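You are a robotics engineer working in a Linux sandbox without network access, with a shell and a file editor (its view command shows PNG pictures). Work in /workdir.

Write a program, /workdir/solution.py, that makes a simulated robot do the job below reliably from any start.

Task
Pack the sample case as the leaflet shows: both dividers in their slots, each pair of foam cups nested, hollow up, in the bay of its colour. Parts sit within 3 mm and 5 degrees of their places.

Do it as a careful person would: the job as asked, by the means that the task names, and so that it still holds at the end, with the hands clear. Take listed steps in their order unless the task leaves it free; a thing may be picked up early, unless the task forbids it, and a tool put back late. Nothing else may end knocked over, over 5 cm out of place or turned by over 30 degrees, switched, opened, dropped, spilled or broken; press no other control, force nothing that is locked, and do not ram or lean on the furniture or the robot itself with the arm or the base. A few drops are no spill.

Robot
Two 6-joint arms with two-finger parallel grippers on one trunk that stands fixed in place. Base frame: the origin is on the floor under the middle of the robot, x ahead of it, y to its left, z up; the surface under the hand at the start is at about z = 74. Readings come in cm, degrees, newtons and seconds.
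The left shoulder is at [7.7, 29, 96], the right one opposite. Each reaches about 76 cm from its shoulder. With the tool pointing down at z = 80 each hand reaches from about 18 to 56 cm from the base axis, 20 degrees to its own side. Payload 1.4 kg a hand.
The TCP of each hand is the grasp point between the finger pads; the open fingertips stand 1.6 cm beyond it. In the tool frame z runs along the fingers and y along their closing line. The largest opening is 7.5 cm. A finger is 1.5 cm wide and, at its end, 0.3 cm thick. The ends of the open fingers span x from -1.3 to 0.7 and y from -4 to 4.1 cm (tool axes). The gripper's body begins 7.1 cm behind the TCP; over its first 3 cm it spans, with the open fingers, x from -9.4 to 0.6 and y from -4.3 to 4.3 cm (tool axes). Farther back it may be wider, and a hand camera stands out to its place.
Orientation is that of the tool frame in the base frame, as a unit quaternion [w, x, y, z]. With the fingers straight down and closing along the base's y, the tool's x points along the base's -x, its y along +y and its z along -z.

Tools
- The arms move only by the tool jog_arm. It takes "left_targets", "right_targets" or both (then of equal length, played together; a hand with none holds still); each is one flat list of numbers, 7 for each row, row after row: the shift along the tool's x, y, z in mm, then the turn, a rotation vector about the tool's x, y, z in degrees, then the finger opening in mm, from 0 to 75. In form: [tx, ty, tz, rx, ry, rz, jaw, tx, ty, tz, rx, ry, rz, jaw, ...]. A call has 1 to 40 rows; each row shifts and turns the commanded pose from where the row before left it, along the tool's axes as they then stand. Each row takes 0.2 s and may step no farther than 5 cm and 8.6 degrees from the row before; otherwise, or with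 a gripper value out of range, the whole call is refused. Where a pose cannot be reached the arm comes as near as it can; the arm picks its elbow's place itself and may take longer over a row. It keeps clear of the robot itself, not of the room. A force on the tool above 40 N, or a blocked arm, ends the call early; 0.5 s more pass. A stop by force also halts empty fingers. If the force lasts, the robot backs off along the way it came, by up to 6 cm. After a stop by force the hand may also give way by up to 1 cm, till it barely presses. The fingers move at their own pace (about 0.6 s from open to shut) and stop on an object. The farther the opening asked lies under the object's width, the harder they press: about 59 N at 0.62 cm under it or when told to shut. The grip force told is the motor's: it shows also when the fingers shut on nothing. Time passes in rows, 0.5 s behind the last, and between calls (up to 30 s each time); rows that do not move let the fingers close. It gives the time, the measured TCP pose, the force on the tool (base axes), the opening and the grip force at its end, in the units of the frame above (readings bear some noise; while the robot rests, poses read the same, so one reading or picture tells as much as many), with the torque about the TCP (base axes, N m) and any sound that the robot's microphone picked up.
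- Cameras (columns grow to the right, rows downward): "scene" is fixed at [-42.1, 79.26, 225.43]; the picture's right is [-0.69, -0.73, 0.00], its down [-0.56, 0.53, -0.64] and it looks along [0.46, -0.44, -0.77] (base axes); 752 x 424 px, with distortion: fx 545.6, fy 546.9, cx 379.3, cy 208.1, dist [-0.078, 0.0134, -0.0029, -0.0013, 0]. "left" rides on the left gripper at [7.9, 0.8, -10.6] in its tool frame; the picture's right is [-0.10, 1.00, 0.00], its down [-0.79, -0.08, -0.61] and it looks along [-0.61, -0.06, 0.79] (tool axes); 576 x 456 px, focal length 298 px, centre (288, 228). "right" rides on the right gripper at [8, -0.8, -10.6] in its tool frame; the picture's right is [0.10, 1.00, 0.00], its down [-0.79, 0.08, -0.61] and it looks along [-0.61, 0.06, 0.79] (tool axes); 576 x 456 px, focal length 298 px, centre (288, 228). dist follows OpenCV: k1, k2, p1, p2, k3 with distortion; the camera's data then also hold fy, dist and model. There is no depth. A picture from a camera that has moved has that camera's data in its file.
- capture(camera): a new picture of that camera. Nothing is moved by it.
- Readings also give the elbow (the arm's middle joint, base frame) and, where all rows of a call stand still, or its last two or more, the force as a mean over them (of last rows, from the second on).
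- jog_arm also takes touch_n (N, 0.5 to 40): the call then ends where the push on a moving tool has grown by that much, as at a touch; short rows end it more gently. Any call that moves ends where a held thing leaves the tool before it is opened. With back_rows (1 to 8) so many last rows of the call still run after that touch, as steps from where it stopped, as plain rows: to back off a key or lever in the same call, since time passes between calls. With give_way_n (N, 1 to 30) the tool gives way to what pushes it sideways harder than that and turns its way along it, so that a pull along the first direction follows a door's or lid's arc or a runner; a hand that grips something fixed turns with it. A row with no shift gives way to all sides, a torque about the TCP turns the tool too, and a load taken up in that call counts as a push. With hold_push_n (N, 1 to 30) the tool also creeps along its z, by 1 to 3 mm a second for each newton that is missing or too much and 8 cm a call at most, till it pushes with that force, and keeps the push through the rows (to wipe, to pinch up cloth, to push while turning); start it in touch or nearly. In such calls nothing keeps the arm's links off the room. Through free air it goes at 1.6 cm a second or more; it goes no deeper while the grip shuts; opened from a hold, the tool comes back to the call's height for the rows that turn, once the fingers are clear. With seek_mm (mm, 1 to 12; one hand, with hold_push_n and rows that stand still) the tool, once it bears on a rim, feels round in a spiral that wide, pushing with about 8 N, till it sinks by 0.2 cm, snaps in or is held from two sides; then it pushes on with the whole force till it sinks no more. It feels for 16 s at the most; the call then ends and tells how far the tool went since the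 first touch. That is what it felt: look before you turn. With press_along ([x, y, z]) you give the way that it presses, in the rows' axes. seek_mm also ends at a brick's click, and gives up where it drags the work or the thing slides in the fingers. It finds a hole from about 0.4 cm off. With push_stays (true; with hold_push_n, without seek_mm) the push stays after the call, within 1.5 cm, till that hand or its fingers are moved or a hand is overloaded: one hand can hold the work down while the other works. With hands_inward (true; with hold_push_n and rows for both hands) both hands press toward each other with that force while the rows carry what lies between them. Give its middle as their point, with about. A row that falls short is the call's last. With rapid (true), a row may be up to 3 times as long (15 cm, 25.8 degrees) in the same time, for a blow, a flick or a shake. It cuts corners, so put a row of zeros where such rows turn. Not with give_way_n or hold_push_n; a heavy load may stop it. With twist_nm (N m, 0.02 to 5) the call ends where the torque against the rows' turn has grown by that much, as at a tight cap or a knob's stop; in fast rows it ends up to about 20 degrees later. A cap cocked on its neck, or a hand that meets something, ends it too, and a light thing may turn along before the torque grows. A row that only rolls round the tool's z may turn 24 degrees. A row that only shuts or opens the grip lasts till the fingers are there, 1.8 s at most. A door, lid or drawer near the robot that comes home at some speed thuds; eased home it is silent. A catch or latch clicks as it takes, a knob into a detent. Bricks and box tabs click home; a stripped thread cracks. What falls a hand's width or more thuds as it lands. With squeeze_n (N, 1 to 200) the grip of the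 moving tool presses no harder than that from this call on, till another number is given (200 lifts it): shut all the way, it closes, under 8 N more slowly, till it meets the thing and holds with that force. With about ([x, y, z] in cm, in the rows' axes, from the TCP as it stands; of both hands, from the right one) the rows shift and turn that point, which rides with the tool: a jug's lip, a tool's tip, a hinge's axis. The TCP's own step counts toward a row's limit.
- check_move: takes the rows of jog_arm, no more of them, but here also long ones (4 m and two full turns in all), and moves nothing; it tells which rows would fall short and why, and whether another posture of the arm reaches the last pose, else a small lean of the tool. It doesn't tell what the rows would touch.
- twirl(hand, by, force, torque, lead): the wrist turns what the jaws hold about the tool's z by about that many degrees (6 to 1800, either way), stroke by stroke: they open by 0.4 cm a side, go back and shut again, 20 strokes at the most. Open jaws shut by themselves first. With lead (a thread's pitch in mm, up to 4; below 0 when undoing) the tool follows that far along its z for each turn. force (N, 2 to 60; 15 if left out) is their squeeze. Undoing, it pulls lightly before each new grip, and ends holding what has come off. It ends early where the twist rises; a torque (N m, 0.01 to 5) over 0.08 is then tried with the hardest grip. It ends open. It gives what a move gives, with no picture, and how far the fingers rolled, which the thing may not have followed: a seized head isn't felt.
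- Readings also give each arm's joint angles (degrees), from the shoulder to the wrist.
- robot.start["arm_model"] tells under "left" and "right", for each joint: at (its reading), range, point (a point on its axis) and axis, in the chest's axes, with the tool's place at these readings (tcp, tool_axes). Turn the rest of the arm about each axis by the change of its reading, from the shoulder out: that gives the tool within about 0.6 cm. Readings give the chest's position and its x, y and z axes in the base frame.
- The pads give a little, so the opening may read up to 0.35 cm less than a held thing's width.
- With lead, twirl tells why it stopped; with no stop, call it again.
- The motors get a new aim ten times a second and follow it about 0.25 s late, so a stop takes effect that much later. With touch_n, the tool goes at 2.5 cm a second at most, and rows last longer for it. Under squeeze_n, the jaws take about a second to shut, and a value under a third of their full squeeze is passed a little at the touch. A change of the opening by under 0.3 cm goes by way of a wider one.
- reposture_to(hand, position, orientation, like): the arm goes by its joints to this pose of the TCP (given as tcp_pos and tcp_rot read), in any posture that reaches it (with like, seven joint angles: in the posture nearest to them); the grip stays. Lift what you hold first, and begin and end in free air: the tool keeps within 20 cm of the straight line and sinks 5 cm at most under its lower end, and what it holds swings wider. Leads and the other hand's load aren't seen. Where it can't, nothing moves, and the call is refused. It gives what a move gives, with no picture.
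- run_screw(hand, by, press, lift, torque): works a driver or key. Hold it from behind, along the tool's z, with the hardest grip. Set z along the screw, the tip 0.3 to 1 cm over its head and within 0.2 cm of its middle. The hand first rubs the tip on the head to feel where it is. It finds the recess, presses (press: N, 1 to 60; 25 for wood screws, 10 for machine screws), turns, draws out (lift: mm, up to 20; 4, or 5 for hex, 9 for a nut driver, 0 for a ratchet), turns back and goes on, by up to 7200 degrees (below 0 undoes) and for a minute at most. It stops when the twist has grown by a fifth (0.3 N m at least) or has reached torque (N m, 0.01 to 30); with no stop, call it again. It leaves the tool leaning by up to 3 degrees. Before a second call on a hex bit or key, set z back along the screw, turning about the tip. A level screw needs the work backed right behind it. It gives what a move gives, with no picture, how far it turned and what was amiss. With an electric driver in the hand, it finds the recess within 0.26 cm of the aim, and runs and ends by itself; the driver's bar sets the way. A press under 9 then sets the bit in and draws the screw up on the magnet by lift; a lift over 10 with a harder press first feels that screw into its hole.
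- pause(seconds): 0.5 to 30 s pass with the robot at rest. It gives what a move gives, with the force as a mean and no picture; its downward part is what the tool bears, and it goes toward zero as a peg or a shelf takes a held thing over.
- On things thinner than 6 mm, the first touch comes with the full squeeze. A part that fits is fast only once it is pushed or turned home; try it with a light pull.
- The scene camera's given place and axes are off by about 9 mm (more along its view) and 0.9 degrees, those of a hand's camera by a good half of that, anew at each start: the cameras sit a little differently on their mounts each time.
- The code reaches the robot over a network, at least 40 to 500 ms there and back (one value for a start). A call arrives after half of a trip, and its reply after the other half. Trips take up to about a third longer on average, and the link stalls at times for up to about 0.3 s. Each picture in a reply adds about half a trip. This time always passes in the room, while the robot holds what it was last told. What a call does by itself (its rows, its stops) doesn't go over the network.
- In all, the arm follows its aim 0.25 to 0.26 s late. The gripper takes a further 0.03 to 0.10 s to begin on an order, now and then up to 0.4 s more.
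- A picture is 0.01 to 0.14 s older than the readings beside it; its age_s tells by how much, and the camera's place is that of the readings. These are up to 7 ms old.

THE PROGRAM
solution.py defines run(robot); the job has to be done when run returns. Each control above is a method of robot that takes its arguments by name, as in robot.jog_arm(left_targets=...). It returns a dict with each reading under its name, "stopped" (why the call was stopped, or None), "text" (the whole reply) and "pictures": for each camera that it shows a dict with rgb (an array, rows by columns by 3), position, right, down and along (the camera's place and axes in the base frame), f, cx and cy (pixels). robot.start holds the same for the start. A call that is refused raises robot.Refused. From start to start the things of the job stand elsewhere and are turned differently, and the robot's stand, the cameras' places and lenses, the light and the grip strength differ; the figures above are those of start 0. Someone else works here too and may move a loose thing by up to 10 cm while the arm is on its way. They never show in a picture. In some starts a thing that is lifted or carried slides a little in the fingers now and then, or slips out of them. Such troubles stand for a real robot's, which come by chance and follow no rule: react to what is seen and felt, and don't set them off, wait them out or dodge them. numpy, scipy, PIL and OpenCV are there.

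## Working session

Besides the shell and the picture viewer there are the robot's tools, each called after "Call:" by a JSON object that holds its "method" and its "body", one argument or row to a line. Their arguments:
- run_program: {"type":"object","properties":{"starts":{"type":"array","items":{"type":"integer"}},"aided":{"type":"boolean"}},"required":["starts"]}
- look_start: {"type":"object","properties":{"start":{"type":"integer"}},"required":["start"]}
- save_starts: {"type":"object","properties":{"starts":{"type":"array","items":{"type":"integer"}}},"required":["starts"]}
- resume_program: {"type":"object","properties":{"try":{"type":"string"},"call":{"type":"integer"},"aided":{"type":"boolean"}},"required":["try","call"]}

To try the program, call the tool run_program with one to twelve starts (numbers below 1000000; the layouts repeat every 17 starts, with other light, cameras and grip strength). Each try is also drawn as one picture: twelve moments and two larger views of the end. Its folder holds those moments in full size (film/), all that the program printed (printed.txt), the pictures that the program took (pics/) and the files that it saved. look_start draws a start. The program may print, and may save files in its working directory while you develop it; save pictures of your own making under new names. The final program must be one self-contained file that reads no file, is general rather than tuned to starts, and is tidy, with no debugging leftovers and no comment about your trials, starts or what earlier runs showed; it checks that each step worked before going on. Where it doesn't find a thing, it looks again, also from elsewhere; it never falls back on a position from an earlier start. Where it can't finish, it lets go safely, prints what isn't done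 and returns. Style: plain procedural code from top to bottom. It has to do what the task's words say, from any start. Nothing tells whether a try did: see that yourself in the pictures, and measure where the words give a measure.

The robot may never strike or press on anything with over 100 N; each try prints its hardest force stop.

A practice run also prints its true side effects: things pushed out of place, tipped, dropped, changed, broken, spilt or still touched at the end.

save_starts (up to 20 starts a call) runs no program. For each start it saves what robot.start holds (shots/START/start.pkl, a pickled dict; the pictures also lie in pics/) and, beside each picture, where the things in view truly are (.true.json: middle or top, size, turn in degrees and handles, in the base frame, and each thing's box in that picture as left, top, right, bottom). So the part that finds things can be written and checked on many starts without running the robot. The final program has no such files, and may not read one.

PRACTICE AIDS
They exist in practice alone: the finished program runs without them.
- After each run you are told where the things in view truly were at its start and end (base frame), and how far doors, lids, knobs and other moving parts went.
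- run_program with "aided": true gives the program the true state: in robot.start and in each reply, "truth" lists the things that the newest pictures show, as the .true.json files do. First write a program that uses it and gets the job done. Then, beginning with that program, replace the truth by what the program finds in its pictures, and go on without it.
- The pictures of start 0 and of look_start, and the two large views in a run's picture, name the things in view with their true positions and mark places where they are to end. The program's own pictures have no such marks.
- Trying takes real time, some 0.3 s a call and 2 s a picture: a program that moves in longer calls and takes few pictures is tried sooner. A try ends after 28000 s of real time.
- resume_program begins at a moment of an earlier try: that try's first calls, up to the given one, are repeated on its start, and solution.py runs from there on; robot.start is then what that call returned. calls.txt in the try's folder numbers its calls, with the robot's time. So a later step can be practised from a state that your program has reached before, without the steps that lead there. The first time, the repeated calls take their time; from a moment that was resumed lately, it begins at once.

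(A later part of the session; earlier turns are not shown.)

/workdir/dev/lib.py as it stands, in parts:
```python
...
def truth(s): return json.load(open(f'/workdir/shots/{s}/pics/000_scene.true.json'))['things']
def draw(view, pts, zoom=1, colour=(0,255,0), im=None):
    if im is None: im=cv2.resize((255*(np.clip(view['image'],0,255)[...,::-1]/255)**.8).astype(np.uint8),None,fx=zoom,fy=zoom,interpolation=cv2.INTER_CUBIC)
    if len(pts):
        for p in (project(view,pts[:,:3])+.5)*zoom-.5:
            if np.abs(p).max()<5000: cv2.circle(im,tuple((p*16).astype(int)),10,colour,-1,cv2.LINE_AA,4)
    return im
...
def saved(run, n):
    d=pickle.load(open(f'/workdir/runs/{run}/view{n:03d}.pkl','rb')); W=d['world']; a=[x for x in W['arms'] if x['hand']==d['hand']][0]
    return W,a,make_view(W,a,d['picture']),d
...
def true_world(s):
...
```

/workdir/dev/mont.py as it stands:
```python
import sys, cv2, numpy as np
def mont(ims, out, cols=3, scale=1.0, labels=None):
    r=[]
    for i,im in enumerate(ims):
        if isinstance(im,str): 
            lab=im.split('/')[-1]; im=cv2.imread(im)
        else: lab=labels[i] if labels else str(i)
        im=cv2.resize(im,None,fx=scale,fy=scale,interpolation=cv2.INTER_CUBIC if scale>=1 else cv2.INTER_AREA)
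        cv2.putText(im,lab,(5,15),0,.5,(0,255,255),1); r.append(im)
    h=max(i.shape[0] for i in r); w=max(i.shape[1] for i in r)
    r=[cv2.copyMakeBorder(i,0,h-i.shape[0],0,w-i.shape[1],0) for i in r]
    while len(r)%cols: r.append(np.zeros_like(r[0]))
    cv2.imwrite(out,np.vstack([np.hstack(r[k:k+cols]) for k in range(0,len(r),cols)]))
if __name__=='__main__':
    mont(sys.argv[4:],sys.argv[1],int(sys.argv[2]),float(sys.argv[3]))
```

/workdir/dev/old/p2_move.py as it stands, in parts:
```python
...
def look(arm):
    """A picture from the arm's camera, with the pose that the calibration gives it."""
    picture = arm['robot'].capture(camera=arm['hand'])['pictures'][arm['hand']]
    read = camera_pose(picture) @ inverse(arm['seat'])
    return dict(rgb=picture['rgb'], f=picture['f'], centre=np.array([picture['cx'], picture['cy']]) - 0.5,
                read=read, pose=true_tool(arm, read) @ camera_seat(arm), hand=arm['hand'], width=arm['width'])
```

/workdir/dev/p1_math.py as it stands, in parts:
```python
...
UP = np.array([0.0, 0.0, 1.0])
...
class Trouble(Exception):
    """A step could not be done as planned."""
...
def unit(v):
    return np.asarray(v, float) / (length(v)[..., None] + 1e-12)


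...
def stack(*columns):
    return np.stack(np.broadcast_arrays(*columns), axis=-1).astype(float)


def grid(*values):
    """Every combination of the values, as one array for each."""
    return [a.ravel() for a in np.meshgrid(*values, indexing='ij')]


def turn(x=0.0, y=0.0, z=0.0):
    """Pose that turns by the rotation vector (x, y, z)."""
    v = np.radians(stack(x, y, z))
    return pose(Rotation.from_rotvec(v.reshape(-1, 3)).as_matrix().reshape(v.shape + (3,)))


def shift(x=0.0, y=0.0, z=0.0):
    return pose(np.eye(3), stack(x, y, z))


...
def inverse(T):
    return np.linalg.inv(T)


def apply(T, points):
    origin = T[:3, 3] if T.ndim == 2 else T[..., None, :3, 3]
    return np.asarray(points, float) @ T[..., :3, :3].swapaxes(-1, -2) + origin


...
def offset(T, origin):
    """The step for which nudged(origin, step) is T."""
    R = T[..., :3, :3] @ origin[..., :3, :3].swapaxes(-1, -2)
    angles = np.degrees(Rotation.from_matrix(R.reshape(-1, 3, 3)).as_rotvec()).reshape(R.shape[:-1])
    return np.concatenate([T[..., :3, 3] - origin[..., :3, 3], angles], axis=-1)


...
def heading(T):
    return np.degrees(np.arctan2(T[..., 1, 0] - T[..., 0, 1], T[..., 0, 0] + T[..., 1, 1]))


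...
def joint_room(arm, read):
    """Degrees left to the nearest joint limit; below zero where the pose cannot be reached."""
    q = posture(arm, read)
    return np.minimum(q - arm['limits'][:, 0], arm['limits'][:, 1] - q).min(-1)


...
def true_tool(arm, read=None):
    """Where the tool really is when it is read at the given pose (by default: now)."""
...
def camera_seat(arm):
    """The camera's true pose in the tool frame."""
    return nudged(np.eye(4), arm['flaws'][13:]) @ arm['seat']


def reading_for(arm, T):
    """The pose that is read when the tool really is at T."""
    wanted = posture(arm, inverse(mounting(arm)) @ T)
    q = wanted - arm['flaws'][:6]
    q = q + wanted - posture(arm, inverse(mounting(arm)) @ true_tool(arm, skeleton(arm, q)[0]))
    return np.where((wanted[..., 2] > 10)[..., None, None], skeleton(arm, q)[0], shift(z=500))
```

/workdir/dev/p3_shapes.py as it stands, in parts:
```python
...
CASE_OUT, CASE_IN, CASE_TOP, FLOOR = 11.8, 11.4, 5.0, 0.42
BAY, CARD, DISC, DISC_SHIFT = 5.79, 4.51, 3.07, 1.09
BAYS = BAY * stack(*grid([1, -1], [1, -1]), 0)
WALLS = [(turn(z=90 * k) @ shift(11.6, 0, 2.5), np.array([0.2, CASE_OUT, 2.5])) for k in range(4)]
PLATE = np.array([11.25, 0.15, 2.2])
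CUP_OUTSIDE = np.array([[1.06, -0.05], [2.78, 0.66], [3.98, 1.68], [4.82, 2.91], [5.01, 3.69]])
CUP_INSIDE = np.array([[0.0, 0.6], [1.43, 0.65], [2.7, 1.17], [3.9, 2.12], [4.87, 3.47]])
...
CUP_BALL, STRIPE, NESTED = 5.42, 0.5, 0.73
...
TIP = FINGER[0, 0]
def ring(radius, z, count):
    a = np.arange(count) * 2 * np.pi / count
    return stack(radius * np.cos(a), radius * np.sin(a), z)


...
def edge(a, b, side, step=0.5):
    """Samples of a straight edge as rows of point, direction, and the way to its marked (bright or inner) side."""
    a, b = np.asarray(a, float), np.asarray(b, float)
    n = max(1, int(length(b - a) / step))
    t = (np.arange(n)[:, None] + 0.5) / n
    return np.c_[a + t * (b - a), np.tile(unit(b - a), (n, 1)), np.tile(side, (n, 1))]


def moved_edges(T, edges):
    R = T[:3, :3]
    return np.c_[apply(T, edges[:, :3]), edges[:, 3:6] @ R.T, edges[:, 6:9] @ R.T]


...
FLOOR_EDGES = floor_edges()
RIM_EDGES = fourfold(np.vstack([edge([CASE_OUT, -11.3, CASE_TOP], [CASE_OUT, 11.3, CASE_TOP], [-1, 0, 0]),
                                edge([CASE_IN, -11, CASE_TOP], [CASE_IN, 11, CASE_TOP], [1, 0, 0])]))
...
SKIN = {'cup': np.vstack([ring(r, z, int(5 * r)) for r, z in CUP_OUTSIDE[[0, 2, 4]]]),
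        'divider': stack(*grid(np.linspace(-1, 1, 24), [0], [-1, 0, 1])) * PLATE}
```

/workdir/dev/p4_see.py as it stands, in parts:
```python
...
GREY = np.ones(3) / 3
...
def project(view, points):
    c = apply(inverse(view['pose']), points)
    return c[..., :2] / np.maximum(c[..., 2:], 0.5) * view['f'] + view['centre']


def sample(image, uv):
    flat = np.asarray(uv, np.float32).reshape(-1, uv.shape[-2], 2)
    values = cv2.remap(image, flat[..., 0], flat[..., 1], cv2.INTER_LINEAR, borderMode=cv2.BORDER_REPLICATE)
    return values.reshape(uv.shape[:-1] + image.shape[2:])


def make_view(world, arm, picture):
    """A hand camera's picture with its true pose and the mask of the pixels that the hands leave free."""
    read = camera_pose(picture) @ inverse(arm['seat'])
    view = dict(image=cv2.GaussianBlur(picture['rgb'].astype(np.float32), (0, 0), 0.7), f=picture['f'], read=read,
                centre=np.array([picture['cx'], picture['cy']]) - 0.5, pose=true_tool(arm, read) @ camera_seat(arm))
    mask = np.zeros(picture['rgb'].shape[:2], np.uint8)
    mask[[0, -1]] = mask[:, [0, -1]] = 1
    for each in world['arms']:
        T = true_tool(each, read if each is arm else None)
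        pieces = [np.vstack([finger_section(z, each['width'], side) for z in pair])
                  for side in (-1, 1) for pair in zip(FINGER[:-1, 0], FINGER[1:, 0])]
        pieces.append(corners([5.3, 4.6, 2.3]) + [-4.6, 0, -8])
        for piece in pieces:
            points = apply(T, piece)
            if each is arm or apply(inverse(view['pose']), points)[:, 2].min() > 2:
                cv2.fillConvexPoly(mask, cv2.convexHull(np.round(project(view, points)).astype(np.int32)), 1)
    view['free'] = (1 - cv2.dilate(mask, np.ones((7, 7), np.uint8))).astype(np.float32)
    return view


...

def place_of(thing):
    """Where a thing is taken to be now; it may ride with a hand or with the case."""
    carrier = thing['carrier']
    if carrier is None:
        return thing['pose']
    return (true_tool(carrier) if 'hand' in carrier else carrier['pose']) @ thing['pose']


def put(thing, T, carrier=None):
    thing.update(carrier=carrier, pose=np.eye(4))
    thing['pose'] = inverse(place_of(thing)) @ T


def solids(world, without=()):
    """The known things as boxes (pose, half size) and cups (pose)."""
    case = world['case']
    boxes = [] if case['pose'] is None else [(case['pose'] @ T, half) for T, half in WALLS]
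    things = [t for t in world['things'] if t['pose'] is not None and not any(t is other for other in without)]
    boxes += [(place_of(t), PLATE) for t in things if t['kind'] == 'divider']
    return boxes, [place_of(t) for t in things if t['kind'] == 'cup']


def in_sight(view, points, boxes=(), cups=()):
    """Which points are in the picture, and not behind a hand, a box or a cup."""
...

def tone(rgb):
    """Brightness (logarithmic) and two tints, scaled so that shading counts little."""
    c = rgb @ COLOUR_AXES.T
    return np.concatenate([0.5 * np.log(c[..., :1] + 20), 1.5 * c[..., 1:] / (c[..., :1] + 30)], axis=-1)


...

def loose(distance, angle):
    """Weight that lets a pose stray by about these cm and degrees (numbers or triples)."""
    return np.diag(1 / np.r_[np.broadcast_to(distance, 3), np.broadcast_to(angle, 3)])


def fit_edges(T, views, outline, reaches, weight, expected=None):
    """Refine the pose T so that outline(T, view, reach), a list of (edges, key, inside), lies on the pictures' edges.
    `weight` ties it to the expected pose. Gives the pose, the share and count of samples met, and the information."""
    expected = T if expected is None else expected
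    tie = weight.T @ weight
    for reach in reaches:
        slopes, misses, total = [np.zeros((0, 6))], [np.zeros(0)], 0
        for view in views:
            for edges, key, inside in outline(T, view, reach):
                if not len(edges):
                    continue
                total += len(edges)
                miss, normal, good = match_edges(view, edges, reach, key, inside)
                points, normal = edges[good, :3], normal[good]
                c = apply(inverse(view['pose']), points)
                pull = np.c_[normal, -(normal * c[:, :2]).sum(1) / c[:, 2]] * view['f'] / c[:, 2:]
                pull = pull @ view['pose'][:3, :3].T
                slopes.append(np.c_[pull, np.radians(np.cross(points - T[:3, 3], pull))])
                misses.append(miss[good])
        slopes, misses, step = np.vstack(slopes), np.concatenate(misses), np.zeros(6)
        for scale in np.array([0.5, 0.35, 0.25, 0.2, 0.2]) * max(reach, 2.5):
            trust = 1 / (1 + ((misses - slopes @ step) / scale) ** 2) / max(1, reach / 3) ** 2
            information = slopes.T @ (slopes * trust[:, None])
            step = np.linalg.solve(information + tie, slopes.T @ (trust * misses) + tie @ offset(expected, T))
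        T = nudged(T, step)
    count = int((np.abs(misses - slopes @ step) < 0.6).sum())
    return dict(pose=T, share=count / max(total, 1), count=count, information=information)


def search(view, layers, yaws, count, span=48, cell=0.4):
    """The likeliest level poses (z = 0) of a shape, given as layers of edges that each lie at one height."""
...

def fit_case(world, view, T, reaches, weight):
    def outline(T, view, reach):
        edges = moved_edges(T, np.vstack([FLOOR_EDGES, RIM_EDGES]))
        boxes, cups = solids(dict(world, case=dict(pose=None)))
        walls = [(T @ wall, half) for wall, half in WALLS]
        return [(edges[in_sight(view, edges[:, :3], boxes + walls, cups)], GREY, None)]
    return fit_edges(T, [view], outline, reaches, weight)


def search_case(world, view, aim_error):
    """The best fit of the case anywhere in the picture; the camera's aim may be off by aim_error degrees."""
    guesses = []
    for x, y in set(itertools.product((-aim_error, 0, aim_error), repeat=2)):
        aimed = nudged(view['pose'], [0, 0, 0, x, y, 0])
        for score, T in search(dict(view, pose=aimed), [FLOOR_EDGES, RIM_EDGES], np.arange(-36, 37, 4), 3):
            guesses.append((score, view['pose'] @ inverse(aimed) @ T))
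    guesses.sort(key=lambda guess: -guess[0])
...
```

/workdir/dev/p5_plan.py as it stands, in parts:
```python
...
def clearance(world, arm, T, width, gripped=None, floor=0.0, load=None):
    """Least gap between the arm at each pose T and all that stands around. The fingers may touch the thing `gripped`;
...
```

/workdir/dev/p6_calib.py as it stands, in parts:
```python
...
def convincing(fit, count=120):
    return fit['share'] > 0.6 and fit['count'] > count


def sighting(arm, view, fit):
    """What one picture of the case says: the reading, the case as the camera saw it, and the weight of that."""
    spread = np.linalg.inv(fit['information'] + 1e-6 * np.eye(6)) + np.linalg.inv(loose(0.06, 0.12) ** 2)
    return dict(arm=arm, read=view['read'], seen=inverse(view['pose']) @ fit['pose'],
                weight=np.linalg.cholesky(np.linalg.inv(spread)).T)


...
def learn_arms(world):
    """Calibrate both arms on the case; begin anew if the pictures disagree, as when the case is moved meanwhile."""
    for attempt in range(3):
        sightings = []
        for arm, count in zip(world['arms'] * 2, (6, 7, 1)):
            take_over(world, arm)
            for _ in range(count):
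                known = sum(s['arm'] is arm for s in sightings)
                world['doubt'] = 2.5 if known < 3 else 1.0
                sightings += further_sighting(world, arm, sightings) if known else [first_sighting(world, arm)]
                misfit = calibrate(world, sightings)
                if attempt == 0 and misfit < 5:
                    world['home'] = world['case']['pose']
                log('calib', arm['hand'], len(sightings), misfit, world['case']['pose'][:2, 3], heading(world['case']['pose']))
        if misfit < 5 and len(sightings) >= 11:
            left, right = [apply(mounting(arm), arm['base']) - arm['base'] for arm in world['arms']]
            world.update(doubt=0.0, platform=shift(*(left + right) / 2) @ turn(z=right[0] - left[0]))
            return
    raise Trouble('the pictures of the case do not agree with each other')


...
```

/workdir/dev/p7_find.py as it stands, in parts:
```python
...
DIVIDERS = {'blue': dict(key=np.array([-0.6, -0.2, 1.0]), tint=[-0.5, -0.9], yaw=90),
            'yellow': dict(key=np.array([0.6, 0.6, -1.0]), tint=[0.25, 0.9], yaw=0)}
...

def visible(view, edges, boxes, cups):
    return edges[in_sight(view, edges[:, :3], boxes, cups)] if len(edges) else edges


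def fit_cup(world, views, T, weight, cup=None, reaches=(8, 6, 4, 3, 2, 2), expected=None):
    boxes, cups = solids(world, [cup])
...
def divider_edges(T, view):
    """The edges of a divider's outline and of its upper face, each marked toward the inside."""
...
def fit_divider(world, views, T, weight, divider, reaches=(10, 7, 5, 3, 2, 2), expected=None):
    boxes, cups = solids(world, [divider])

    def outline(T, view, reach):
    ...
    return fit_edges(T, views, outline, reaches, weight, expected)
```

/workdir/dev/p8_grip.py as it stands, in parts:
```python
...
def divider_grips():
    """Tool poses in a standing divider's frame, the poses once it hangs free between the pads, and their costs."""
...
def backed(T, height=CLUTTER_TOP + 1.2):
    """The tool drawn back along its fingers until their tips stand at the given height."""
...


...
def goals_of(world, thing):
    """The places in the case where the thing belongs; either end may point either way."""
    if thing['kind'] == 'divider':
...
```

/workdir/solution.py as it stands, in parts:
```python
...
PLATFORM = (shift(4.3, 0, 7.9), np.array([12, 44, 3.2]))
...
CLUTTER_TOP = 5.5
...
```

```bash
cd /workdir/dev; python3 - <<'E'
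import re
s=open('p7_find.py').read()
s+='''

def good_divider(fit, count=50):
    return fit['share'] > 0.7 and fit['count'] > count


def divider_in(world, view, divider):
    """The best fit of the divider, standing or lying anywhere in the picture, or None."""
    along = unit(DIVIDERS[divider['name']]['tint'])
    tint = tone(view['image'])[..., 1:] - view['discs'][3, 1:]
    colour = np.clip(tint @ along - 2 * np.abs(tint @ [along[1], -along[0]]) - 0.22, 0, 0.2)
    marked = dict(view, image=np.dstack([300 * colour] * 3).astype(np.float32))
    fits = []
    for middle in (shift(z=PLATE[2]), shift(z=PLATE[1]) @ turn(x=90)):
        half = np.abs(middle[:3, :3] @ PLATE)
        top = half * [[1, 1, 2], [-1, 1, 2], [-1, -1, 2], [1, -1, 2], [1, 1, 2]]
        outline = np.vstack([edge(a, b, UP) for a, b in zip(top, top[1:])])
        for score, T in search(marked, [outline], np.arange(0, 180, 3), 3):
            if score > 10 and apply(inverse(world['home']), T[:3, 3])[0] < CASE_OUT + 2:
                fit = fit_divider(world, [view], T @ middle, loose([1.5, 1.5, 0.15], [3, 3, 5]), divider)
                face = apply(fit['pose'], SKIN['divider'] * [0.95, 1, 0.8])
                seen = in_sight(view, face, *solids(world, [divider]))
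                if good_divider(fit) and seen.mean() > 0.7 and (sample(colour, project(view, face))[seen] > 0).mean() > 0.6:
                    fits.append(fit)
    return max(fits, key=lambda fit: fit['count'] * fit['share'], default=None)


def platform_in(world, view):
    """A fit of the dark front face of the robot's platform, or None where it does not show."""
    def outline(T, view, reach):
        edges = [edge([PLATFORM[1][0], -30, z], [PLATFORM[1][0], 30, z], -np.sign(z) * UP, 0.4)
                 for z in (PLATFORM[1][2], -PLATFORM[1][2])]
        return [(visible(view, moved_edges(T, np.vstack(edges)), (), ()), -GREY, None)]
    fits = [fit_edges(shift(x) @ world['platform'] @ PLATFORM[0], [view], outline, (8, 5, 3, 2),
                      loose([1, 0.01, 0.15], [0.2, 0.01, 1])) for x in np.arange(-2, 2.1, 0.5)]
    best = max(fits, key=lambda fit: fit['count'])
    return best if convincing(best, 100) else None
'''
open('p7_find.py','w').write(s)
E
cat > t22.py <<'E'
from lib import *
ims=[]
for s in (1,6,10,11,14,3):
    tr=truth(s); c=[t for t in tr if t['name']=='sample case'][0]['centre']
    for n in (14,19,15,20,5,3):
        W,a,v,d=saved(f'008_start{s}',n); D=shift(c[0],c[1])@inverse(W['case']['pose']); im=draw(v,[],1)
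        v['discs']=np.tile([2.7,0,0.03],(4,1)); t0=time.time(); out=[]
        for name,t in zip(DIVIDERS,tr[:2]):
            f=divider_in(W,v,dict(name=name))
            if f: 
                e=offset(D@f['pose']@turn(z=180*(f['pose'][1,0]<0)),shift(*t['centre'][:2],2.2)@turn(z=90))
                out+=[name,e,f['count'],'%.2f'%f['share']]; draw(v,divider_edges(f['pose'],v),im=im,colour=(0,0,255))
        print(s,n,*out,round(time.time()-t0,1))
        if n in (14,19,15,20):
            f=platform_in(W,v)
            if f: T=D@f['pose']; print('      platform',apply(T,[12,0,3.2]),round(heading(T),2),f['count'],'%.2f'%f['share'], 'prior',apply(D@W['platform']@PLATFORM[0],[12,0,3.2]), 'cam',v['pose'][:3,3])
E
python3 t22.py
```

```text
1 14 blue [ 0.08 -0.01  0.07 -0.28 -2.73  0.09] 161 0.93 yellow [-0.08  0.    0.02  0.06  2.17  0.02] 145 0.99 2.2
      platform [16.3  -0.21 11.08] 0.12 118 0.84 prior [16.05 -0.22 11.24] cam [24.53 -8.59 34.95]
1 19 blue [-0.09  0.05  0.01 -0.11 -1.8   0.09] 171 1.00 yellow [-0.26  0.01  0.01 -0.06  3.16  0.17] 145 1.00 2.3
      platform [16.19 -0.23 11.1 ] 0.06 103 0.82 prior [16.05 -0.22 11.24] cam [24.93 -9.18 36.4 ]
1 15 2.0
1 20 1.9
1 5 2.2
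1 3 2.4
6 14 blue [-0.21  0.09  0.02 -0.   -2.14 -0.12] 170 0.98 yellow [-0.42  0.09  0.04  0.04  3.48 -0.13] 173 1.00 2.5
6 19 blue [-0.12  0.04  0.01 -0.34 -1.9   0.08] 172 0.99 yellow [-0.3   0.    0.02 -0.22  3.2   0.18] 148 1.00 2.5
      platform [16.14  0.05 10.97] -0.03 108 0.72 prior [17.34 -0.3  11.06] cam [23.59  0.1  35.2 ]
6 15 2.1
6 20 2.0
6 5 yellow [-1.02 -0.38 -0.09 -0.13 19.67  0.12] 137 0.78 2.1
6 3 2.2
10 14 blue [-0.11 -0.2   0.02 -0.1  -3.09 -0.2 ] 149 0.90 yellow [-0.26  1.2   0.02 -0.22  1.2  -0.28] 137 0.88 2.6
      platform [16.18  0.12 11.22] -0.23 173 0.79 prior [15.87  0.3  11.38] cam [24.09 -9.69 36.98]
10 19 blue [ 0.04  0.01  0.02  0.14 -3.07 -0.2 ] 122 0.81 yellow [-0.1   0.03  0.02 -0.14  1.42 -0.03] 113 0.83 2.5
10 15 2.1
10 20 2.0
10 5 blue [-0.5  -0.15  0.03 -0.21 10.14  0.01] 135 0.77 2.3
10 3 2.0
11 14 blue [-0.14 -0.13  0.02  0.19 -2.56 -0.06] 144 0.92 yellow [-0.28 -0.11  0.02  0.13  1.85 -0.22] 142 0.99 2.3
      platform [16.14  0.14 11.03] -0.05 187 0.89 prior [15.51  0.59 11.5 ] cam [34.71 -9.75 36.94]
11 19 blue [-0.1  -2.14  0.02  0.36 -2.29  0.16] 120 0.98 yellow [-0.27  0.07  0.02 -0.24  2.65  0.21] 136 1.00 2.2
      platform [16.14  0.14 11.1 ] 0.04 105 0.95 prior [15.51  0.59 11.5 ] cam [ 35.03 -10.37  35.46]
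11 15 2.0
11 20 2.2
11 5 2.2
11 3 2.1
14 14 blue [-0.11 -0.03  0.06 -0.22 -1.79 -0.06] 173 1.00 yellow [-0.29 -0.05  0.08 -0.41  3.26 -0.02] 173 1.00 2.2
14 19 blue [ 0.08 -0.08  0.01 -0.21 -2.57 -0.11] 170 0.98 yellow [-0.13 -0.1   0.01 -0.11  3.14 -0.09] 144 1.00 2.2
14 15 2.1
14 20 2.1
14 5 2.1
14 3 1.8
3 14 blue [-0.07  0.05  0.02 -0.08 -0.3   0.04] 173 1.00 yellow [-0.26  0.04  0.05  0.1   4.97  0.08] 173 1.00 1.8
      platform [16.36  0.14 11.18] 0.31 105 0.90 prior [16.24  0.21 11.41] cam [35.78  9.78 35.9 ]
3 19 blue [ 0.05  0.06  0.01 -0.17 -2.79 -0.18] 142 0.98 yellow [-0.13  0.08  0.01 -0.18  2.23 -0.1 ] 135 1.00 1.8
      platform [16.35  0.03 11.22] -0.18 104 0.81 prior [16.24  0.21 11.41] cam [34.27 10.11 36.26]
3 15 1.7
3 20 1.7
3 5 1.7
3 3 1.8
```

```bash
cd /workdir/dev; cat > t23.py <<'E'
from lib import *
ims=[]
for s in (1,6,10,11,14,3):
    tr=truth(s); c=[t for t in tr if t['name']=='sample case'][0]['centre']
    for n in (14,19,15,20):
        W,a,v,d=saved(f'008_start{s}',n); D=shift(c[0],c[1])@inverse(W['case']['pose']); im=draw(v,[],1)
        def outline(T, view, reach):
            edges = [edge([PLATFORM[1][0], -30, z], [PLATFORM[1][0], 30, z], -np.sign(z) * UP, 0.4) for z in (PLATFORM[1][2], -PLATFORM[1][2])]
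            return [(visible(view, moved_edges(T, np.vstack(edges)), (), ()), -GREY, None)]
        fits = [fit_edges(shift(x) @ W['platform'] @ PLATFORM[0], [v], outline, (8, 5, 3, 2), loose([1, 0.01, 0.15], [0.2, 0.01, 1])) for x in np.arange(-2, 2.1, 0.5)]
        print(s,n,' '.join('%.1f:%d/%.2f'%(apply(D@f['pose'],[12,0,3.2])[0],f['count'],f['share']) for f in fits))
E
python3 t23.py
```

```text
1 14 14.0:0/0.00 14.5:0/0.00 15.1:1/0.01 15.5:0/0.00 16.3:118/0.84 16.3:118/0.84 16.3:118/0.84 18.2:100/0.60 18.2:100/0.60
1 19 13.9:1/0.01 13.9:1/0.01 15.1:1/0.01 16.2:103/0.82 16.2:103/0.82 16.2:103/0.82 16.2:103/0.82 18.0:72/0.55 18.0:72/0.55
1 15 14.0:0/0.00 14.5:0/0.00 15.0:0/0.00 16.0:73/1.00 16.0:73/1.00 16.0:73/1.00 17.3:2/0.02 17.4:2/0.02 17.8:1/0.01
1 20 14.0:0/0.00 14.5:0/0.00 15.0:0/0.00 16.0:30/0.97 16.1:31/1.00 16.1:31/1.00 16.9:2/0.06 17.5:2/0.06 18.7:19/0.58
6 14 16.0:82/0.96 16.0:82/0.96 16.0:82/0.96 17.9:76/0.64 17.9:76/0.64 17.9:76/0.64 17.9:76/0.64 19.2:16/0.11 19.3:0/0.00
6 19 16.2:38/0.26 16.1:108/0.72 16.1:108/0.72 16.1:108/0.72 16.1:107/0.72 18.0:88/0.52 18.0:88/0.52 18.1:49/0.29 19.1:12/0.07
6 15 15.3:5/1.00 15.8:0/0.00 16.3:0/0.00 16.8:0/0.00 18.3:15/0.65 18.4:16/0.67 18.4:16/0.67 18.8:0/0.00 19.3:0/0.00
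6 20 15.3:0/0.00 16.0:1/0.03 16.0:41/1.00 16.0:41/1.00 16.0:41/1.00 17.9:1/0.02 18.3:3/0.06 18.6:29/0.56 18.6:29/0.56
10 14 13.9:0/0.00 14.4:0/0.00 15.0:1/0.00 16.2:172/0.79 16.2:173/0.79 16.2:173/0.79 16.2:173/0.79 17.9:115/0.51 17.9:116/0.52
10 19 13.9:0/0.00 14.4:0/0.00 14.9:1/0.01 16.4:82/0.70 16.4:83/0.71 16.4:82/0.70 18.0:62/0.51 18.0:62/0.51 18.0:62/0.51
10 15 13.9:0/0.00 14.4:0/0.00 14.9:0/0.00 15.4:0/0.00 15.9:91/0.99 15.9:90/0.98 15.9:90/0.98 16.2:40/0.42 18.4:54/0.53
10 20 13.9:0/0.00 14.4:0/0.00 14.9:0/0.00 15.8:16/0.73 15.8:17/0.77 15.9:17/0.77 16.8:2/0.09 17.2:2/0.09 18.4:14/0.58
11 14 13.5:0/0.00 14.0:0/0.00 14.5:0/0.00 15.0:0/0.00 16.1:186/0.89 16.1:186/0.89 16.1:187/0.89 16.1:186/0.89 16.1:186/0.89
11 19 13.5:0/0.00 14.0:0/0.00 16.1:103/0.93 16.1:105/0.95 16.1:105/0.95 16.1:105/0.95 16.2:105/0.95 17.0:3/0.03 17.5:0/0.00
11 15 13.5:0/0.00 14.0:1/0.02 14.5:0/0.00 15.0:0/0.00 15.5:0/0.00 16.0:0/0.00 16.5:52/0.95 16.5:52/0.95 16.5:52/0.95
11 20 13.5:0/0.00 14.0:0/0.00 16.0:19/0.68 16.0:19/0.68 16.1:21/0.75 16.2:22/0.79 16.2:23/0.82 16.6:2/0.06 17.5:0/0.00
14 14 14.1:0/0.00 14.6:0/0.00 16.2:58/0.25 16.3:67/0.29 16.4:46/0.20 16.5:49/0.21 16.9:30/0.13 17.4:29/0.12 18.0:29/0.12
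14 19 14.1:0/0.00 15.4:8/0.04 15.4:8/0.04 16.2:31/0.15 16.4:70/0.34 16.4:67/0.32 17.2:38/0.18 17.6:45/0.20 17.7:43/0.19
14 15 14.1:0/0.00 16.4:82/0.57 16.4:82/0.57 16.4:82/0.57 16.1:12/0.09 17.3:64/0.45 17.6:58/0.41 17.5:23/0.17 18.8:70/0.50
14 20 13.9:11/0.15 14.6:6/0.08 14.6:6/0.08 15.6:1/0.01 16.1:42/0.50 16.1:41/0.49 17.5:13/0.14 16.9:45/0.52 17.5:21/0.23
3 14 14.2:0/0.00 14.7:0/0.00 15.7:1/0.01 16.4:105/0.90 16.4:105/0.90 16.4:105/0.90 16.4:105/0.90 17.5:2/0.02 18.5:2/0.02
3 19 14.0:1/0.01 15.1:1/0.01 16.3:104/0.81 16.4:104/0.81 16.4:104/0.81 16.4:104/0.81 17.3:5/0.03 17.9:4/0.02 18.2:3/0.02
3 15 14.0:1/0.01 14.7:0/0.00 15.2:0/0.00 16.5:71/0.81 16.5:71/0.81 16.5:71/0.81 16.5:70/0.80 16.5:70/0.80 17.9:3/0.03
3 20 14.2:0/0.00 14.7:0/0.00 15.2:0/0.00 16.5:30/1.00 16.5:29/1.00 16.5:29/1.00 17.4:1/0.02 17.5:1/0.02 18.4:1/0.02
```

```bash
cd /workdir/dev; cat > t24.py <<'E'
from lib import *
W=true_world(14); put(W['things'][0],goals_of(W,W['things'][0])[0]); th=W['things'][1]
along, flip, pitch, lean = grid([-6, -4, -2, 2, 4, 6], [0, 180], [-20, -10, 0, 10, 20],[0, -10, 10, -20, 20, -26, 26, -32, 32])
grips,holds,base=divider_grips(); tools=place_of(th)@grips
for arm in W['arms']:
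    st=np.stack([tools, tools @ shift(z=-1), backed(tools), shift(z=1.7) @ tools, shift(3,0,6.4) @ tools], axis=1)
    room=joint_room(arm,reading_for(arm,st)); gap=clearance(W,arm,st,1.5,th)
    for l in (10,20,26,32,-20,-26):
        k=np.flatnonzero(lean==l); k=k[np.argsort(-np.minimum(gap[k].min(1),room[k].min(1)/10))[:3]]
        for i in k: print(arm['hand'],l,along[i],flip[i],pitch[i],room[i],gap[i])
E
python3 t24.py
```

```text
left 10 -2 180 0 [46.22 44.1  38.75 42.76 30.95] [-0.5  -0.25  0.65 -0.17  3.34]
left 10 6 180 0 [43.42 44.4  42.86 44.74 34.52] [-0.5  -0.25  0.65 -0.17  3.34]
left 10 4 180 0 [47.61 48.18 42.18 46.63 33.98] [-0.5  -0.25  0.65 -0.17  3.34]
left 20 6 180 0 [44.31 41.84 35.43 40.47 27.23] [0.21 0.63 1.51 0.27 3.27]
left 20 4 180 0 [43.38 41.   34.77 39.7  26.69] [0.21 0.63 1.51 0.27 3.27]
left 20 -6 180 0 [35.59 33.54 28.05 32.56 20.44] [0.21 0.63 1.51 0.27 3.27]
left 26 6 180 0 [39.44 37.   30.34 35.81 22.51] [0.51 0.68 1.89 0.24 3.24]
left 26 4 180 0 [38.55 36.17 29.66 35.06 21.94] [0.51 0.68 1.89 0.24 3.24]
left 26 -6 180 0 [30.96 28.84 22.88 28.04 15.54] [0.51 0.68 1.89 0.24 3.24]
left 32 -2 180 -10 [19.14 16.89 10.17 16.44  4.4 ] [0.28 0.75 2.28 0.22 3.22]
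left 32 6 180 -10 [27.01 24.71 17.97 23.9  11.53] [0.28 0.75 2.28 0.22 3.22]
left 32 4 180 -10 [25.34 23.07 16.38 22.35 10.12] [0.28 0.75 2.28 0.22 3.22]
left -20 4 180 20 [15.64 15.66 16.6  17.38 25.38] [-2.82 -2.86 -2.09 -2.32  2.02]
left -20 6 180 20 [11.53 11.67 13.03 13.46 22.07] [-2.82 -2.86 -2.09 -2.32  2.02]
left -20 2 180 20 [19.91 19.84 20.42 21.5  28.96] [-2.82 -2.86 -2.09 -2.32  2.02]
left -26 -6 180 0 [56.96 54.83 48.82 53.58 46.13] [-3.05 -3.   -2.37 -2.6   1.85]
left -26 -4 180 0 [54.87 55.35 50.9  55.86 48.15] [-3.05 -3.   -2.37 -2.6   1.85]
left -26 -2 180 0 [49.48 49.98 51.82 50.5  49.95] [-3.05 -3.   -2.37 -2.6   1.85]
right 10 -2 0 0 [38.68 36.8  31.99 35.65 24.43] [-0.5  -0.25  0.65 -0.17  3.34]
right 10 6 0 0 [25.12 23.31 18.53 22.27  9.63] [-0.5  -0.25  0.65 -0.17  3.34]
right 10 4 0 0 [29.31 27.51 22.84 26.46 14.74] [-0.5  -0.25  0.65 -0.17  3.34]
right 20 -6 0 0 [36.64 34.56 29.02 33.56 21.39] [0.21 0.63 1.51 0.27 3.27]
right 20 -4 0 0 [34.51 32.48 27.03 31.52 19.43] [0.21 0.63 1.51 0.27 3.27]
right 20 -2 0 0 [32.09 30.1  24.72 29.19 17.09] [0.21 0.63 1.51 0.27 3.27]
right 26 -6 0 0 [32.   29.86 23.86 29.04 16.52] [0.51 0.68 1.89 0.24 3.24]
right 26 -4 0 0 [29.88 27.77 21.83 27.   14.49] [0.51 0.68 1.89 0.24 3.24]
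right 26 -2 0 0 [27.45 25.36 19.45 24.65 12.04] [0.51 0.68 1.89 0.24 3.24]
right 32 -6 0 0 [26.84 24.63 18.01 24.02 11.2 ] [0.54 0.75 2.31 0.22 3.22]
right 32 -4 0 0 [24.7  22.5  15.88 21.95  9.06] [0.54 0.75 2.31 0.22 3.22]
right 32 -2 0 0 [22.22 20.02 13.34 19.54  6.43] [0.54 0.75 2.31 0.22 3.22]
right -20 6 0 20 [67.75 67.14 65.87 68.77 61.73] [-2.82 -2.86 -2.09 -2.32  2.02]
right -20 4 0 20 [61.9  61.35 60.23 62.94 63.87] [-2.82 -2.86 -2.09 -2.32  2.02]
right -20 -6 0 20 [35.87 35.56 35.27 37.11 43.23] [-2.82 -2.86 -2.09 -2.32  2.02]
right -26 -6 0 0 [57.61 56.07 49.9  54.78 47.19] [-3.05 -3.   -2.37 -2.6   1.85]
right -26 -4 0 0 [55.66 53.59 47.73 52.36 45.06] [-3.05 -3.   -2.37 -2.6   1.85]
right -26 -2 0 0 [52.89 50.92 45.32 49.75 42.69] [-3.05 -3.   -2.37 -2.6   1.85]
```

```bash
cd /workdir/dev; python3 - <<'E'
def sub(f,a,b,n=1):
    s=open(f).read(); assert s.count(a)>=1,(f,a); open(f,'w').write(s.replace(a,b))
sub('p3_shapes.py',"PLATE = np.array([11.25, 0.15, 2.2])\n","RIBS = [(turn(z=90 * k) @ shift(11, 0, 2.4), np.array([0.4, 0.6, 2.4])) for k in range(4)]\nPLATE = np.array([11.25, 0.15, 2.2])\n")
sub('p4_see.py','''def place_of(thing):
    """Where a thing is taken to be now; it may ride with a hand or with the case."""
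    carrier = thing['carrier']
    if carrier is None:
        return thing['pose']
    return (true_tool(carrier) if 'hand' in carrier else carrier['pose']) @ thing['pose']
''','''def place_of(thing, case=None):
    """Where a thing is taken to be now; it may ride with a hand or with the case, for which a pose can be given."""
    carrier = thing['carrier']
    if carrier is None:
        return thing['pose']
    return (true_tool(carrier) if 'hand' in carrier else carrier['pose'] if case is None else case) @ thing['pose']
''')
sub('p4_see.py','''def solids(world, without=()):
    """The known things as boxes (pose, half size) and cups (pose)."""
    case = world['case']
    boxes = [] if case['pose'] is None else [(case['pose'] @ T, half) for T, half in WALLS]
    things = [t for t in world['things'] if t['pose'] is not None and not any(t is other for other in without)]
    boxes += [(place_of(t), PLATE) for t in things if t['kind'] == 'divider']
    return boxes, [place_of(t) for t in things if t['kind'] == 'cup']
''','''def solids(world, without=(), case=None):
    """The known things as boxes (pose, half size) and cups (pose)."""
    case = world['case']['pose'] if case is None else case
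    boxes = [] if case is None else [(case @ T, half) for T, half in WALLS + RIBS]
    things = [t for t in world['things'] if t['pose'] is not None and not any(t is other for other in without)]
    boxes += [(place_of(t, case), PLATE) for t in things if t['kind'] == 'divider']
    return boxes, [place_of(t, case) for t in things if t['kind'] == 'cup']
''')
sub('p4_see.py','''def loose(distance, angle):
    """Weight that lets a pose stray by about these cm and degrees (numbers or triples)."""
    return np.diag(1 / np.r_[np.broadcast_to(distance, 3), np.broadcast_to(angle, 3)])
''','''def loose(distance, angle):
    """Weight that lets a pose stray by about these cm and degrees (numbers or triples)."""
    return np.diag(1 / np.r_[np.broadcast_to(distance, 3), np.broadcast_to(angle, 3)])


def hinged(T, frame, distance, angle):
    """Like loose, for a thing at T, but counted at the origin of `frame` and along its axes."""
    lever = np.radians(np.cross(np.eye(3), frame[:3, 3] - T[:3, 3])).T
    axes = frame[:3, :3].T
    return loose(distance, angle) @ np.block([[axes, axes @ lever], [np.zeros((3, 3)), axes]])
''')
sub('p4_see.py','''def fit_case(world, view, T, reaches, weight):
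    def outline(T, view, reach):
        edges = moved_edges(T, np.vstack([FLOOR_EDGES, RIM_EDGES]))
        boxes, cups = solids(dict(world, case=dict(pose=None)))
        walls = [(T @ wall, half) for wall, half in WALLS]
        return [(edges[in_sight(view, edges[:, :3], boxes + walls, cups)], GREY, None)]
    return fit_edges(T, [view], outline, reaches, weight)
''','''def fit_case(world, view, T, reaches, weight):
    def outline(T, view, reach):
        return [(visible(view, moved_edges(T, np.vstack([FLOOR_EDGES, RIM_EDGES])), *solids(world, case=T)), GREY, None)]
    return fit_edges(T, [view], outline, reaches, weight)


def disc_tones(view, T):
    """The tone of the colour disc in each bay of the empty case, or NaN where it does not show."""
    tones = np.full((len(BAYS), 3), np.nan)
    for k, bay in enumerate(BAYS):
        points = apply(T, ring(2, FLOOR, 16) + bay + [DISC_SHIFT, 0, 0])
        points = points[in_sight(view, points, [(T @ wall, half) for wall, half in WALLS])]
        if len(points) > 8:
            tones[k] = np.median(tone(sample(view['image'], project(view, points))), axis=0)
    return tones
''')
sub('p7_find.py','''def visible(view, edges, boxes, cups):
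    return edges[in_sight(view, edges[:, :3], boxes, cups)] if len(edges) else edges


''','')
sub('p4_see.py','''def tone(rgb):''','''def visible(view, edges, boxes=(), cups=()):
    return edges[in_sight(view, edges[:, :3], boxes, cups)] if len(edges) else edges


def tone(rgb):''')
sub('p4_see.py',"return dict(pose=T, share=count / max(total, 1), count=count, information=information)","return dict(pose=T, share=count / max(total, 1), count=count, total=total, information=information)")
sub('p4_see.py',"pose=true_tool(arm, read) @ camera_seat(arm))\n","pose=true_tool(arm, read) @ camera_seat(arm),\n                discs=arm.get('discs'))\n")
sub('p6_calib.py',"weight=np.linalg.cholesky(np.linalg.inv(spread)).T)","weight=np.linalg.cholesky(np.linalg.inv(spread)).T, discs=disc_tones(view, fit['pose']))")
sub('p6_calib.py',"            return\n    raise Trouble('the pictures","            for arm in world['arms']:\n                arm['discs'] = np.nanmedian([s['discs'] for s in sightings if s['arm'] is arm], axis=0)\n            return\n    raise Trouble('the pictures")
s=open('p7_find.py').read(); s=s[:s.index('def divider_in(')]
s+='''def divider_colour(view, divider):
    """How strongly each pixel has the divider's colour."""
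    along = unit(DIVIDERS[divider['name']]['tint'])
    tint = tone(view['image'])[..., 1:] - view['discs'][3, 1:]
    return np.clip(tint @ along - 2 * np.abs(tint @ [along[1], -along[0]]) - 0.22, 0, 0.2).astype(np.float32)


def divider_in(world, view, divider):
    """The best fit of the divider, standing or lying with both its ends in the picture, or None."""
    colour = divider_colour(view, divider)
    fits = []
    for middle in (shift(z=PLATE[2]), shift(z=PLATE[1]) @ turn(x=90)):
        top = np.abs(middle[:3, :3] @ PLATE) * [[1, 1, 2], [-1, 1, 2], [-1, -1, 2], [1, -1, 2], [1, 1, 2]]
        outline = np.vstack([edge(a, b, UP) for a, b in zip(top, top[1:])])
        for score, T in search(dict(view, image=np.dstack([300 * colour] * 3)), [outline], np.arange(0, 180, 3), 3):
            if score < 10 or apply(inverse(world['home']), T[:3, 3])[0] > CASE_OUT + 2:
                continue
            T = T @ middle
            fit = fit_divider(world, [view], T, hinged(T, T, [1.5, 0.7, 0.3], [0.3, 0.5, 3]), divider)
            face = apply(fit['pose'], stack(*grid(np.linspace(-10.7, 10.7, 12), [0], [0.5, 2])))
            seen = in_sight(view, face, *solids(world, [divider]))
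            coloured = seen & (sample(colour, project(view, face)) > 0)
            if good_divider(fit) and coloured[:2].any() and coloured[-2:].any() and coloured.sum() > 0.6 * seen.sum():
                fits.append(fit)
    return max(fits, key=lambda fit: fit['count'] * fit['share'], default=None)


def measure_platform(world, views):
    """Find the dark front face of the robot's platform, under whose edge things may stand."""
    half = PLATFORM[1]
    edges = np.vstack([edge([half[0], -30, z], [half[0], 30, z], -np.sign(z) * UP, 0.4) for z in (half[2], -half[2])])
    expected = world['platform'] @ PLATFORM[0]
    fits = [fit_edges(shift(x) @ expected, [view], lambda T, view, _: [(visible(view, moved_edges(T, edges)), -GREY, None)],
                      (8, 5, 3, 2), loose([1, 0.01, 0.15], [0.2, 0.01, 1]))
            for view in views for x in np.arange(-2, 2.1, 0.5)]
    shifts, support = np.array([[fit['pose'][0, 3] - expected[0, 3], fit['count'] * fit['share']] for fit in fits]).T
    votes = support * (np.abs(shifts[:, None] - shifts) < 0.35)
    best = votes[votes.sum(1).argmax()]
    if best.sum() > 80:
        world['platform'] = shift(np.average(shifts, weights=best)) @ world['platform']
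'''
open('p7_find.py','w').write(s)
E
cat > p8_grip.py <<'E'


# ---------------------------------------------------------------- choosing grips

LEAN = 33.0
OPEN = {'cup': 2.0, 'divider': 1.5}
LOOSE = {'cup': 0.85, 'divider': 0.9}
SHUT = 0.5


def cup_grips(back):
    """Tool poses in a cup's frame that pinch its wall, `back` cm shallower than the deepest, and their costs."""
    azimuth, flip, twist = grid(np.arange(0, 360, 3), [0, 180], [-12, 0, 12])
    wall = turn(z=azimuth) @ shift(0, 4.94, 3.57) @ turn(x=180 - LEAN) @ turn(z=flip)
    grips = wall @ shift(z=1 - back - np.abs(twist) / 100) @ turn(y=-twist) @ shift(0.38 - back / 2, 0, -1)
    return grips, grips, np.abs(twist) / 40


def divider_grips():
    """Tool poses in a standing divider's frame, the poses once it hangs free between the pads, and their costs."""
    along, flip, pitch, lean = grid([-6, -4.5, -3, 3, 4.5, 6], [0, 180], [-20, -10, 0, 10, 20],
                                    [0, -10, 10, -20, 20, -26, 26, -32, 32])
    top = shift(along, 0, PLATE[2] - np.where(lean == 0, 1.0, 0.45))
    hand = turn(z=flip) @ turn(y=180 - pitch) @ shift(0.3, 0, -0.8)
    holds = top @ hand
    end_unseen = apply(inverse(holds), np.zeros((1, 3)))[:, 0, 0] > 0
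    return top @ turn(x=lean) @ hand, holds, np.abs(along) / 15 + np.abs(pitch) / 40 + np.abs(lean) / 3 + end_unseen


def backed(T, height=CLUTTER_TOP + 1.2):
    """The tool drawn back along its fingers until their tips stand at the given height."""
    tip = T[..., 2, 3] + TIP * T[..., 2, 2]
    return T @ shift(z=-np.maximum(height - tip, 2) / np.maximum(-T[..., 2, 2], 0.4))


def way_up(world, thing, T):
    """Three shifts that take a thing from T up into free air, out from the platform's edge if it stands near that."""
    skin = apply(T, SKIN[thing['kind']])
    first, margin = (0.4, 1.2) if thing['kind'] == 'cup' else (1.7, 4.5)
    away = max(0, apply(world['platform'] @ PLATFORM[0], PLATFORM[1])[0] + margin - skin[:, 0].min())
    return shift([0, away, away], 0, [first, 1.4 * first, max(CLUTTER_TOP + 0.9 - skin[:, 2].min(), 2 * first)])


def release_pose(thing, goal, hold):
    """The thing's pose at the moment it is let go. A cup stands on its far side then, with the held side raised
    to make room for the outer finger, and sinks into place as the finger draws out."""
    if thing['kind'] == 'divider':
        return shift(z=0.05) @ goal + 0 * hold
    pivot, tilt = ((0, -4.9, 2.96), 4.0) if goal[2, 3] > FLOOR + 0.3 else ((0, -1.06, 0), 6.0 if goal[2, 3] > 0.2 else 0)
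    toward = turn(z=np.degrees(np.arctan2(-hold[..., 0, 2], hold[..., 1, 2])) + 180)
    frame = toward @ shift(*pivot)
    return shift(z=0.08) @ goal @ frame @ turn(x=tilt) @ inverse(frame)


def rating(world, arm, thing, tools, way, width, enough):
    """Cost of working at each of the tool poses: infinite without reach or room there, on the way that the open
    fingers take, and on the `way` with the thing."""
    empty = np.stack([tools, tools @ shift(z=-1), backed(tools)], axis=1)
    laden = way @ tools[:, None]
    room = joint_room(arm, reading_for(arm, np.concatenate([empty, laden], axis=1))).min(1)
    gap = np.full(len(tools), -1.0)
    some = room > 3
    if some.any():
        gap[some] = np.minimum(clearance(world, arm, empty[some], width, thing).min(1),
                               clearance(world, arm, laden[some], SHUT, thing).min(1))
    cost = np.maximum(0, 1 - room / 18) ** 2 * 3 + np.maximum(0, 1 - gap / (4 * enough)) * 1.5
    return np.where(gap > enough, cost, np.inf)


def best_move(world, thing, goals, arms):
    """The cheapest way to take a thing to one of the goals, or None."""
    kind, start = thing['kind'], place_of(thing)
    grips, holds, base = cup_grips(0.35) if kind == 'cup' else divider_grips()
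    best = dict(cost=np.inf)
    for arm in arms:
        taking = base + rating(world, arm, thing, start @ grips, way_up(world, thing, start), OPEN[kind], 0.25)
        some = np.flatnonzero(np.isfinite(taking))
        for k, goal in enumerate(goals) if len(some) else ():
            tools = release_pose(thing, goal, holds[some]) @ holds[some]
            cost = taking[some] + rating(world, arm, thing, tools, way_up(world, thing, goal), LOOSE[kind], 0.1)
            if cost.min() < best['cost']:
                best = dict(cost=cost.min(), arm=arm, grip=grips[some[cost.argmin()]], hold=holds[some[cost.argmin()]], goal=k)
    return best if np.isfinite(best['cost']) else None


def places_of(thing):
    """Where the thing belongs, in the case's frame; either end may point either way."""
    if thing['kind'] == 'divider':
        place = shift(z=FLOOR + PLATE[2]) @ turn(z=DIVIDERS[thing['name']]['yaw'])
    else:
        place = shift(*BAYS[thing['bay'], :2], FLOOR + NESTED * thing['layer']) @ turn(z=90)
    return place @ turn(z=np.array([0, 180]))
E
cat > t19.py <<'E'
from lib import *
for s in range(17):
    W=true_world(s); out=[]; t0=time.time(); C=W['case']['pose']
    for th in W['things'][:2]:
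        m=best_move(W,th,C@places_of(th),W['arms'])
        out.append('None' if m is None else '%s %.1f u%.0f l%.0f'%(m['arm']['hand'][0],m['cost'],inverse(m['hold'])[0,3],np.degrees(np.arcsin(m['grip'][1,2]))))
        put(th,C@places_of(th)[0])
    for th in W['things'][2:]:
        o=[]
        for layer in (0,1):
            th['layer']=layer; m=best_move(W,th,C@places_of(th),W['arms'])
            o.append(' -- ' if m is None else '%s%.1f'%(m['arm']['hand'][0],m['cost']))
        out.append('/'.join(o))
    print(s,' | '.join(out),round(time.time()-t0,1))
E
python3 t19.py
```

```text
0 r 0.2 u-3 l0 | r 0.2 u-3 l0 | l0.1/l0.0 | r0.7/r0.0 | r1.5/r0.0 | l0.3/l0.2 | r0.3/r0.0 | l0.3/r0.0 | l0.0/l0.0 | r0.4/r0.0 17.7
1 r 0.2 u-3 l0 | r 0.2 u-3 l0 | l0.1/l0.0 | r0.5/r0.0 | r0.1/r0.0 | l0.0/l0.0 | r0.0/r0.0 | l0.0/l0.0 | l0.1/l0.0 | r0.4/r0.0 16.4
2 l 0.2 u-3 l0 | l 0.2 u-3 l0 | l0.1/l0.0 | r0.0/r0.0 | r0.0/r0.0 | l0.1/l0.0 | l0.0/l0.0 | l0.0/l0.0 | l0.0/l0.0 | r0.3/r0.3 15.3
3 l 0.4 u-5 l0 | l 0.3 u-5 l0 | l0.1/l0.0 | l0.1/l0.0 | r0.1/r0.0 | l0.9/l0.0 | l0.4/l0.1 | l0.0/l0.0 | l0.0/l0.0 | r0.3/l0.0 14.1
4 l 0.2 u-3 l0 | l 0.2 u-3 l0 | l0.1/l0.0 | l0.0/l0.0 | r0.1/r0.0 | l0.5/l0.1 | l0.4/l0.1 | l0.3/l0.3 | l0.3/l0.0 | r0.3/r0.0 14.4
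5 l 3.5 u-3 l10 | l 9.6 u-3 l26 | l0.1/l0.0 | r0.0/l0.0 | r0.7/r0.7 | l0.8/l0.3 | l0.4/l0.3 | l0.0/l0.0 | l0.1/l0.0 | r0.1/r0.1 19.8
6 l 0.2 u-3 l0 | l 0.2 u-3 l0 | l0.0/l0.0 | r0.0/r0.0 | r0.0/r0.0 | l0.3/l0.2 | r0.0/r0.0 | l0.0/l0.0 | l0.3/l0.3 | r0.3/r0.3 17.4
7 l 0.2 u-3 l0 | l 0.2 u-3 l0 | l0.0/l0.0 | r0.0/r0.0 | r0.1/r0.0 | l2.2/l1.1 | l0.1/l0.0 | l0.2/l0.1 | l0.0/l0.0 | r0.0/r0.0 19.0
8 r 0.2 u-3 l0 | r 0.2 u-3 l0 | l0.1/l0.0 | r0.3/r0.0 | r0.1/r0.0 | r0.1/r0.0 | r0.2/r0.0 | l0.3/l0.0 | l0.3/l0.0 | r0.0/r0.0 18.5
9 l 0.4 u-6 l0 | l 0.4 u-6 l0 | l0.1/l0.0 | l0.0/l0.0 | r0.8/r0.0 | l0.3/l0.1 | r0.3/l0.1 | l0.0/l0.0 | l0.0/l0.0 | r0.7/r0.0 18.2
10 r 0.2 u-3 l0 | r 0.2 u-3 l0 | l0.1/l0.0 | r0.2/l0.0 | r0.3/r0.1 | l0.6/l0.0 | r0.0/r0.0 | l0.3/l0.0 | l0.5/l0.0 | r0.0/r0.0 15.8
11 r 0.4 u-5 l0 | r 0.4 u-5 l0 | l0.1/l0.0 | r0.3/r0.3 | r0.0/r0.0 | r0.3/l0.2 | r0.3/r0.3 | r0.3/l0.0 | l0.1/l0.0 | r0.0/r0.0 13.0
12 l 0.4 u-6 l0 | l 0.4 u-6 l0 | l0.1/l0.0 | l0.0/l0.0 | r0.8/r0.0 | l0.6/l0.4 | r0.3/l0.1 | l0.0/l0.0 | l0.1/l0.0 | r0.0/r0.0 16.2
13 l 0.2 u-3 l0 | l 0.2 u-3 l0 | l0.1/l0.0 | l0.0/l0.0 | r0.1/r0.0 | l0.5/l0.0 | l0.4/l0.1 | l0.0/l0.0 | l0.0/l0.0 | r0.0/l0.0 17.5
14 l 3.5 u-3 l10 | l 9.6 u-3 l26 | l1.3/l0.3 | r0.0/l0.0 | r0.0/r0.0 | l0.1/l0.0 | r0.6/r0.0 | l0.0/l0.0 | l0.0/l0.0 | r0.2/r0.2 20.8
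15 l 0.2 u-3 l0 | l 0.2 u-3 l0 | l0.0/l0.0 | r0.0/r0.0 | r0.1/r0.0 | l0.6/l0.5 | r0.3/r0.0 | l0.1/l0.0 | l0.0/l0.0 | r0.2/r0.0 17.6
16 l 0.4 u-6 l0 | l 0.4 u-6 l0 | l0.4/l0.3 | l0.0/l0.0 | r0.3/r0.0 | l0.0/l0.0 | r0.0/r0.0 | l0.0/l0.0 | l0.1/l0.0 | r0.7/r0.0 16.1
```

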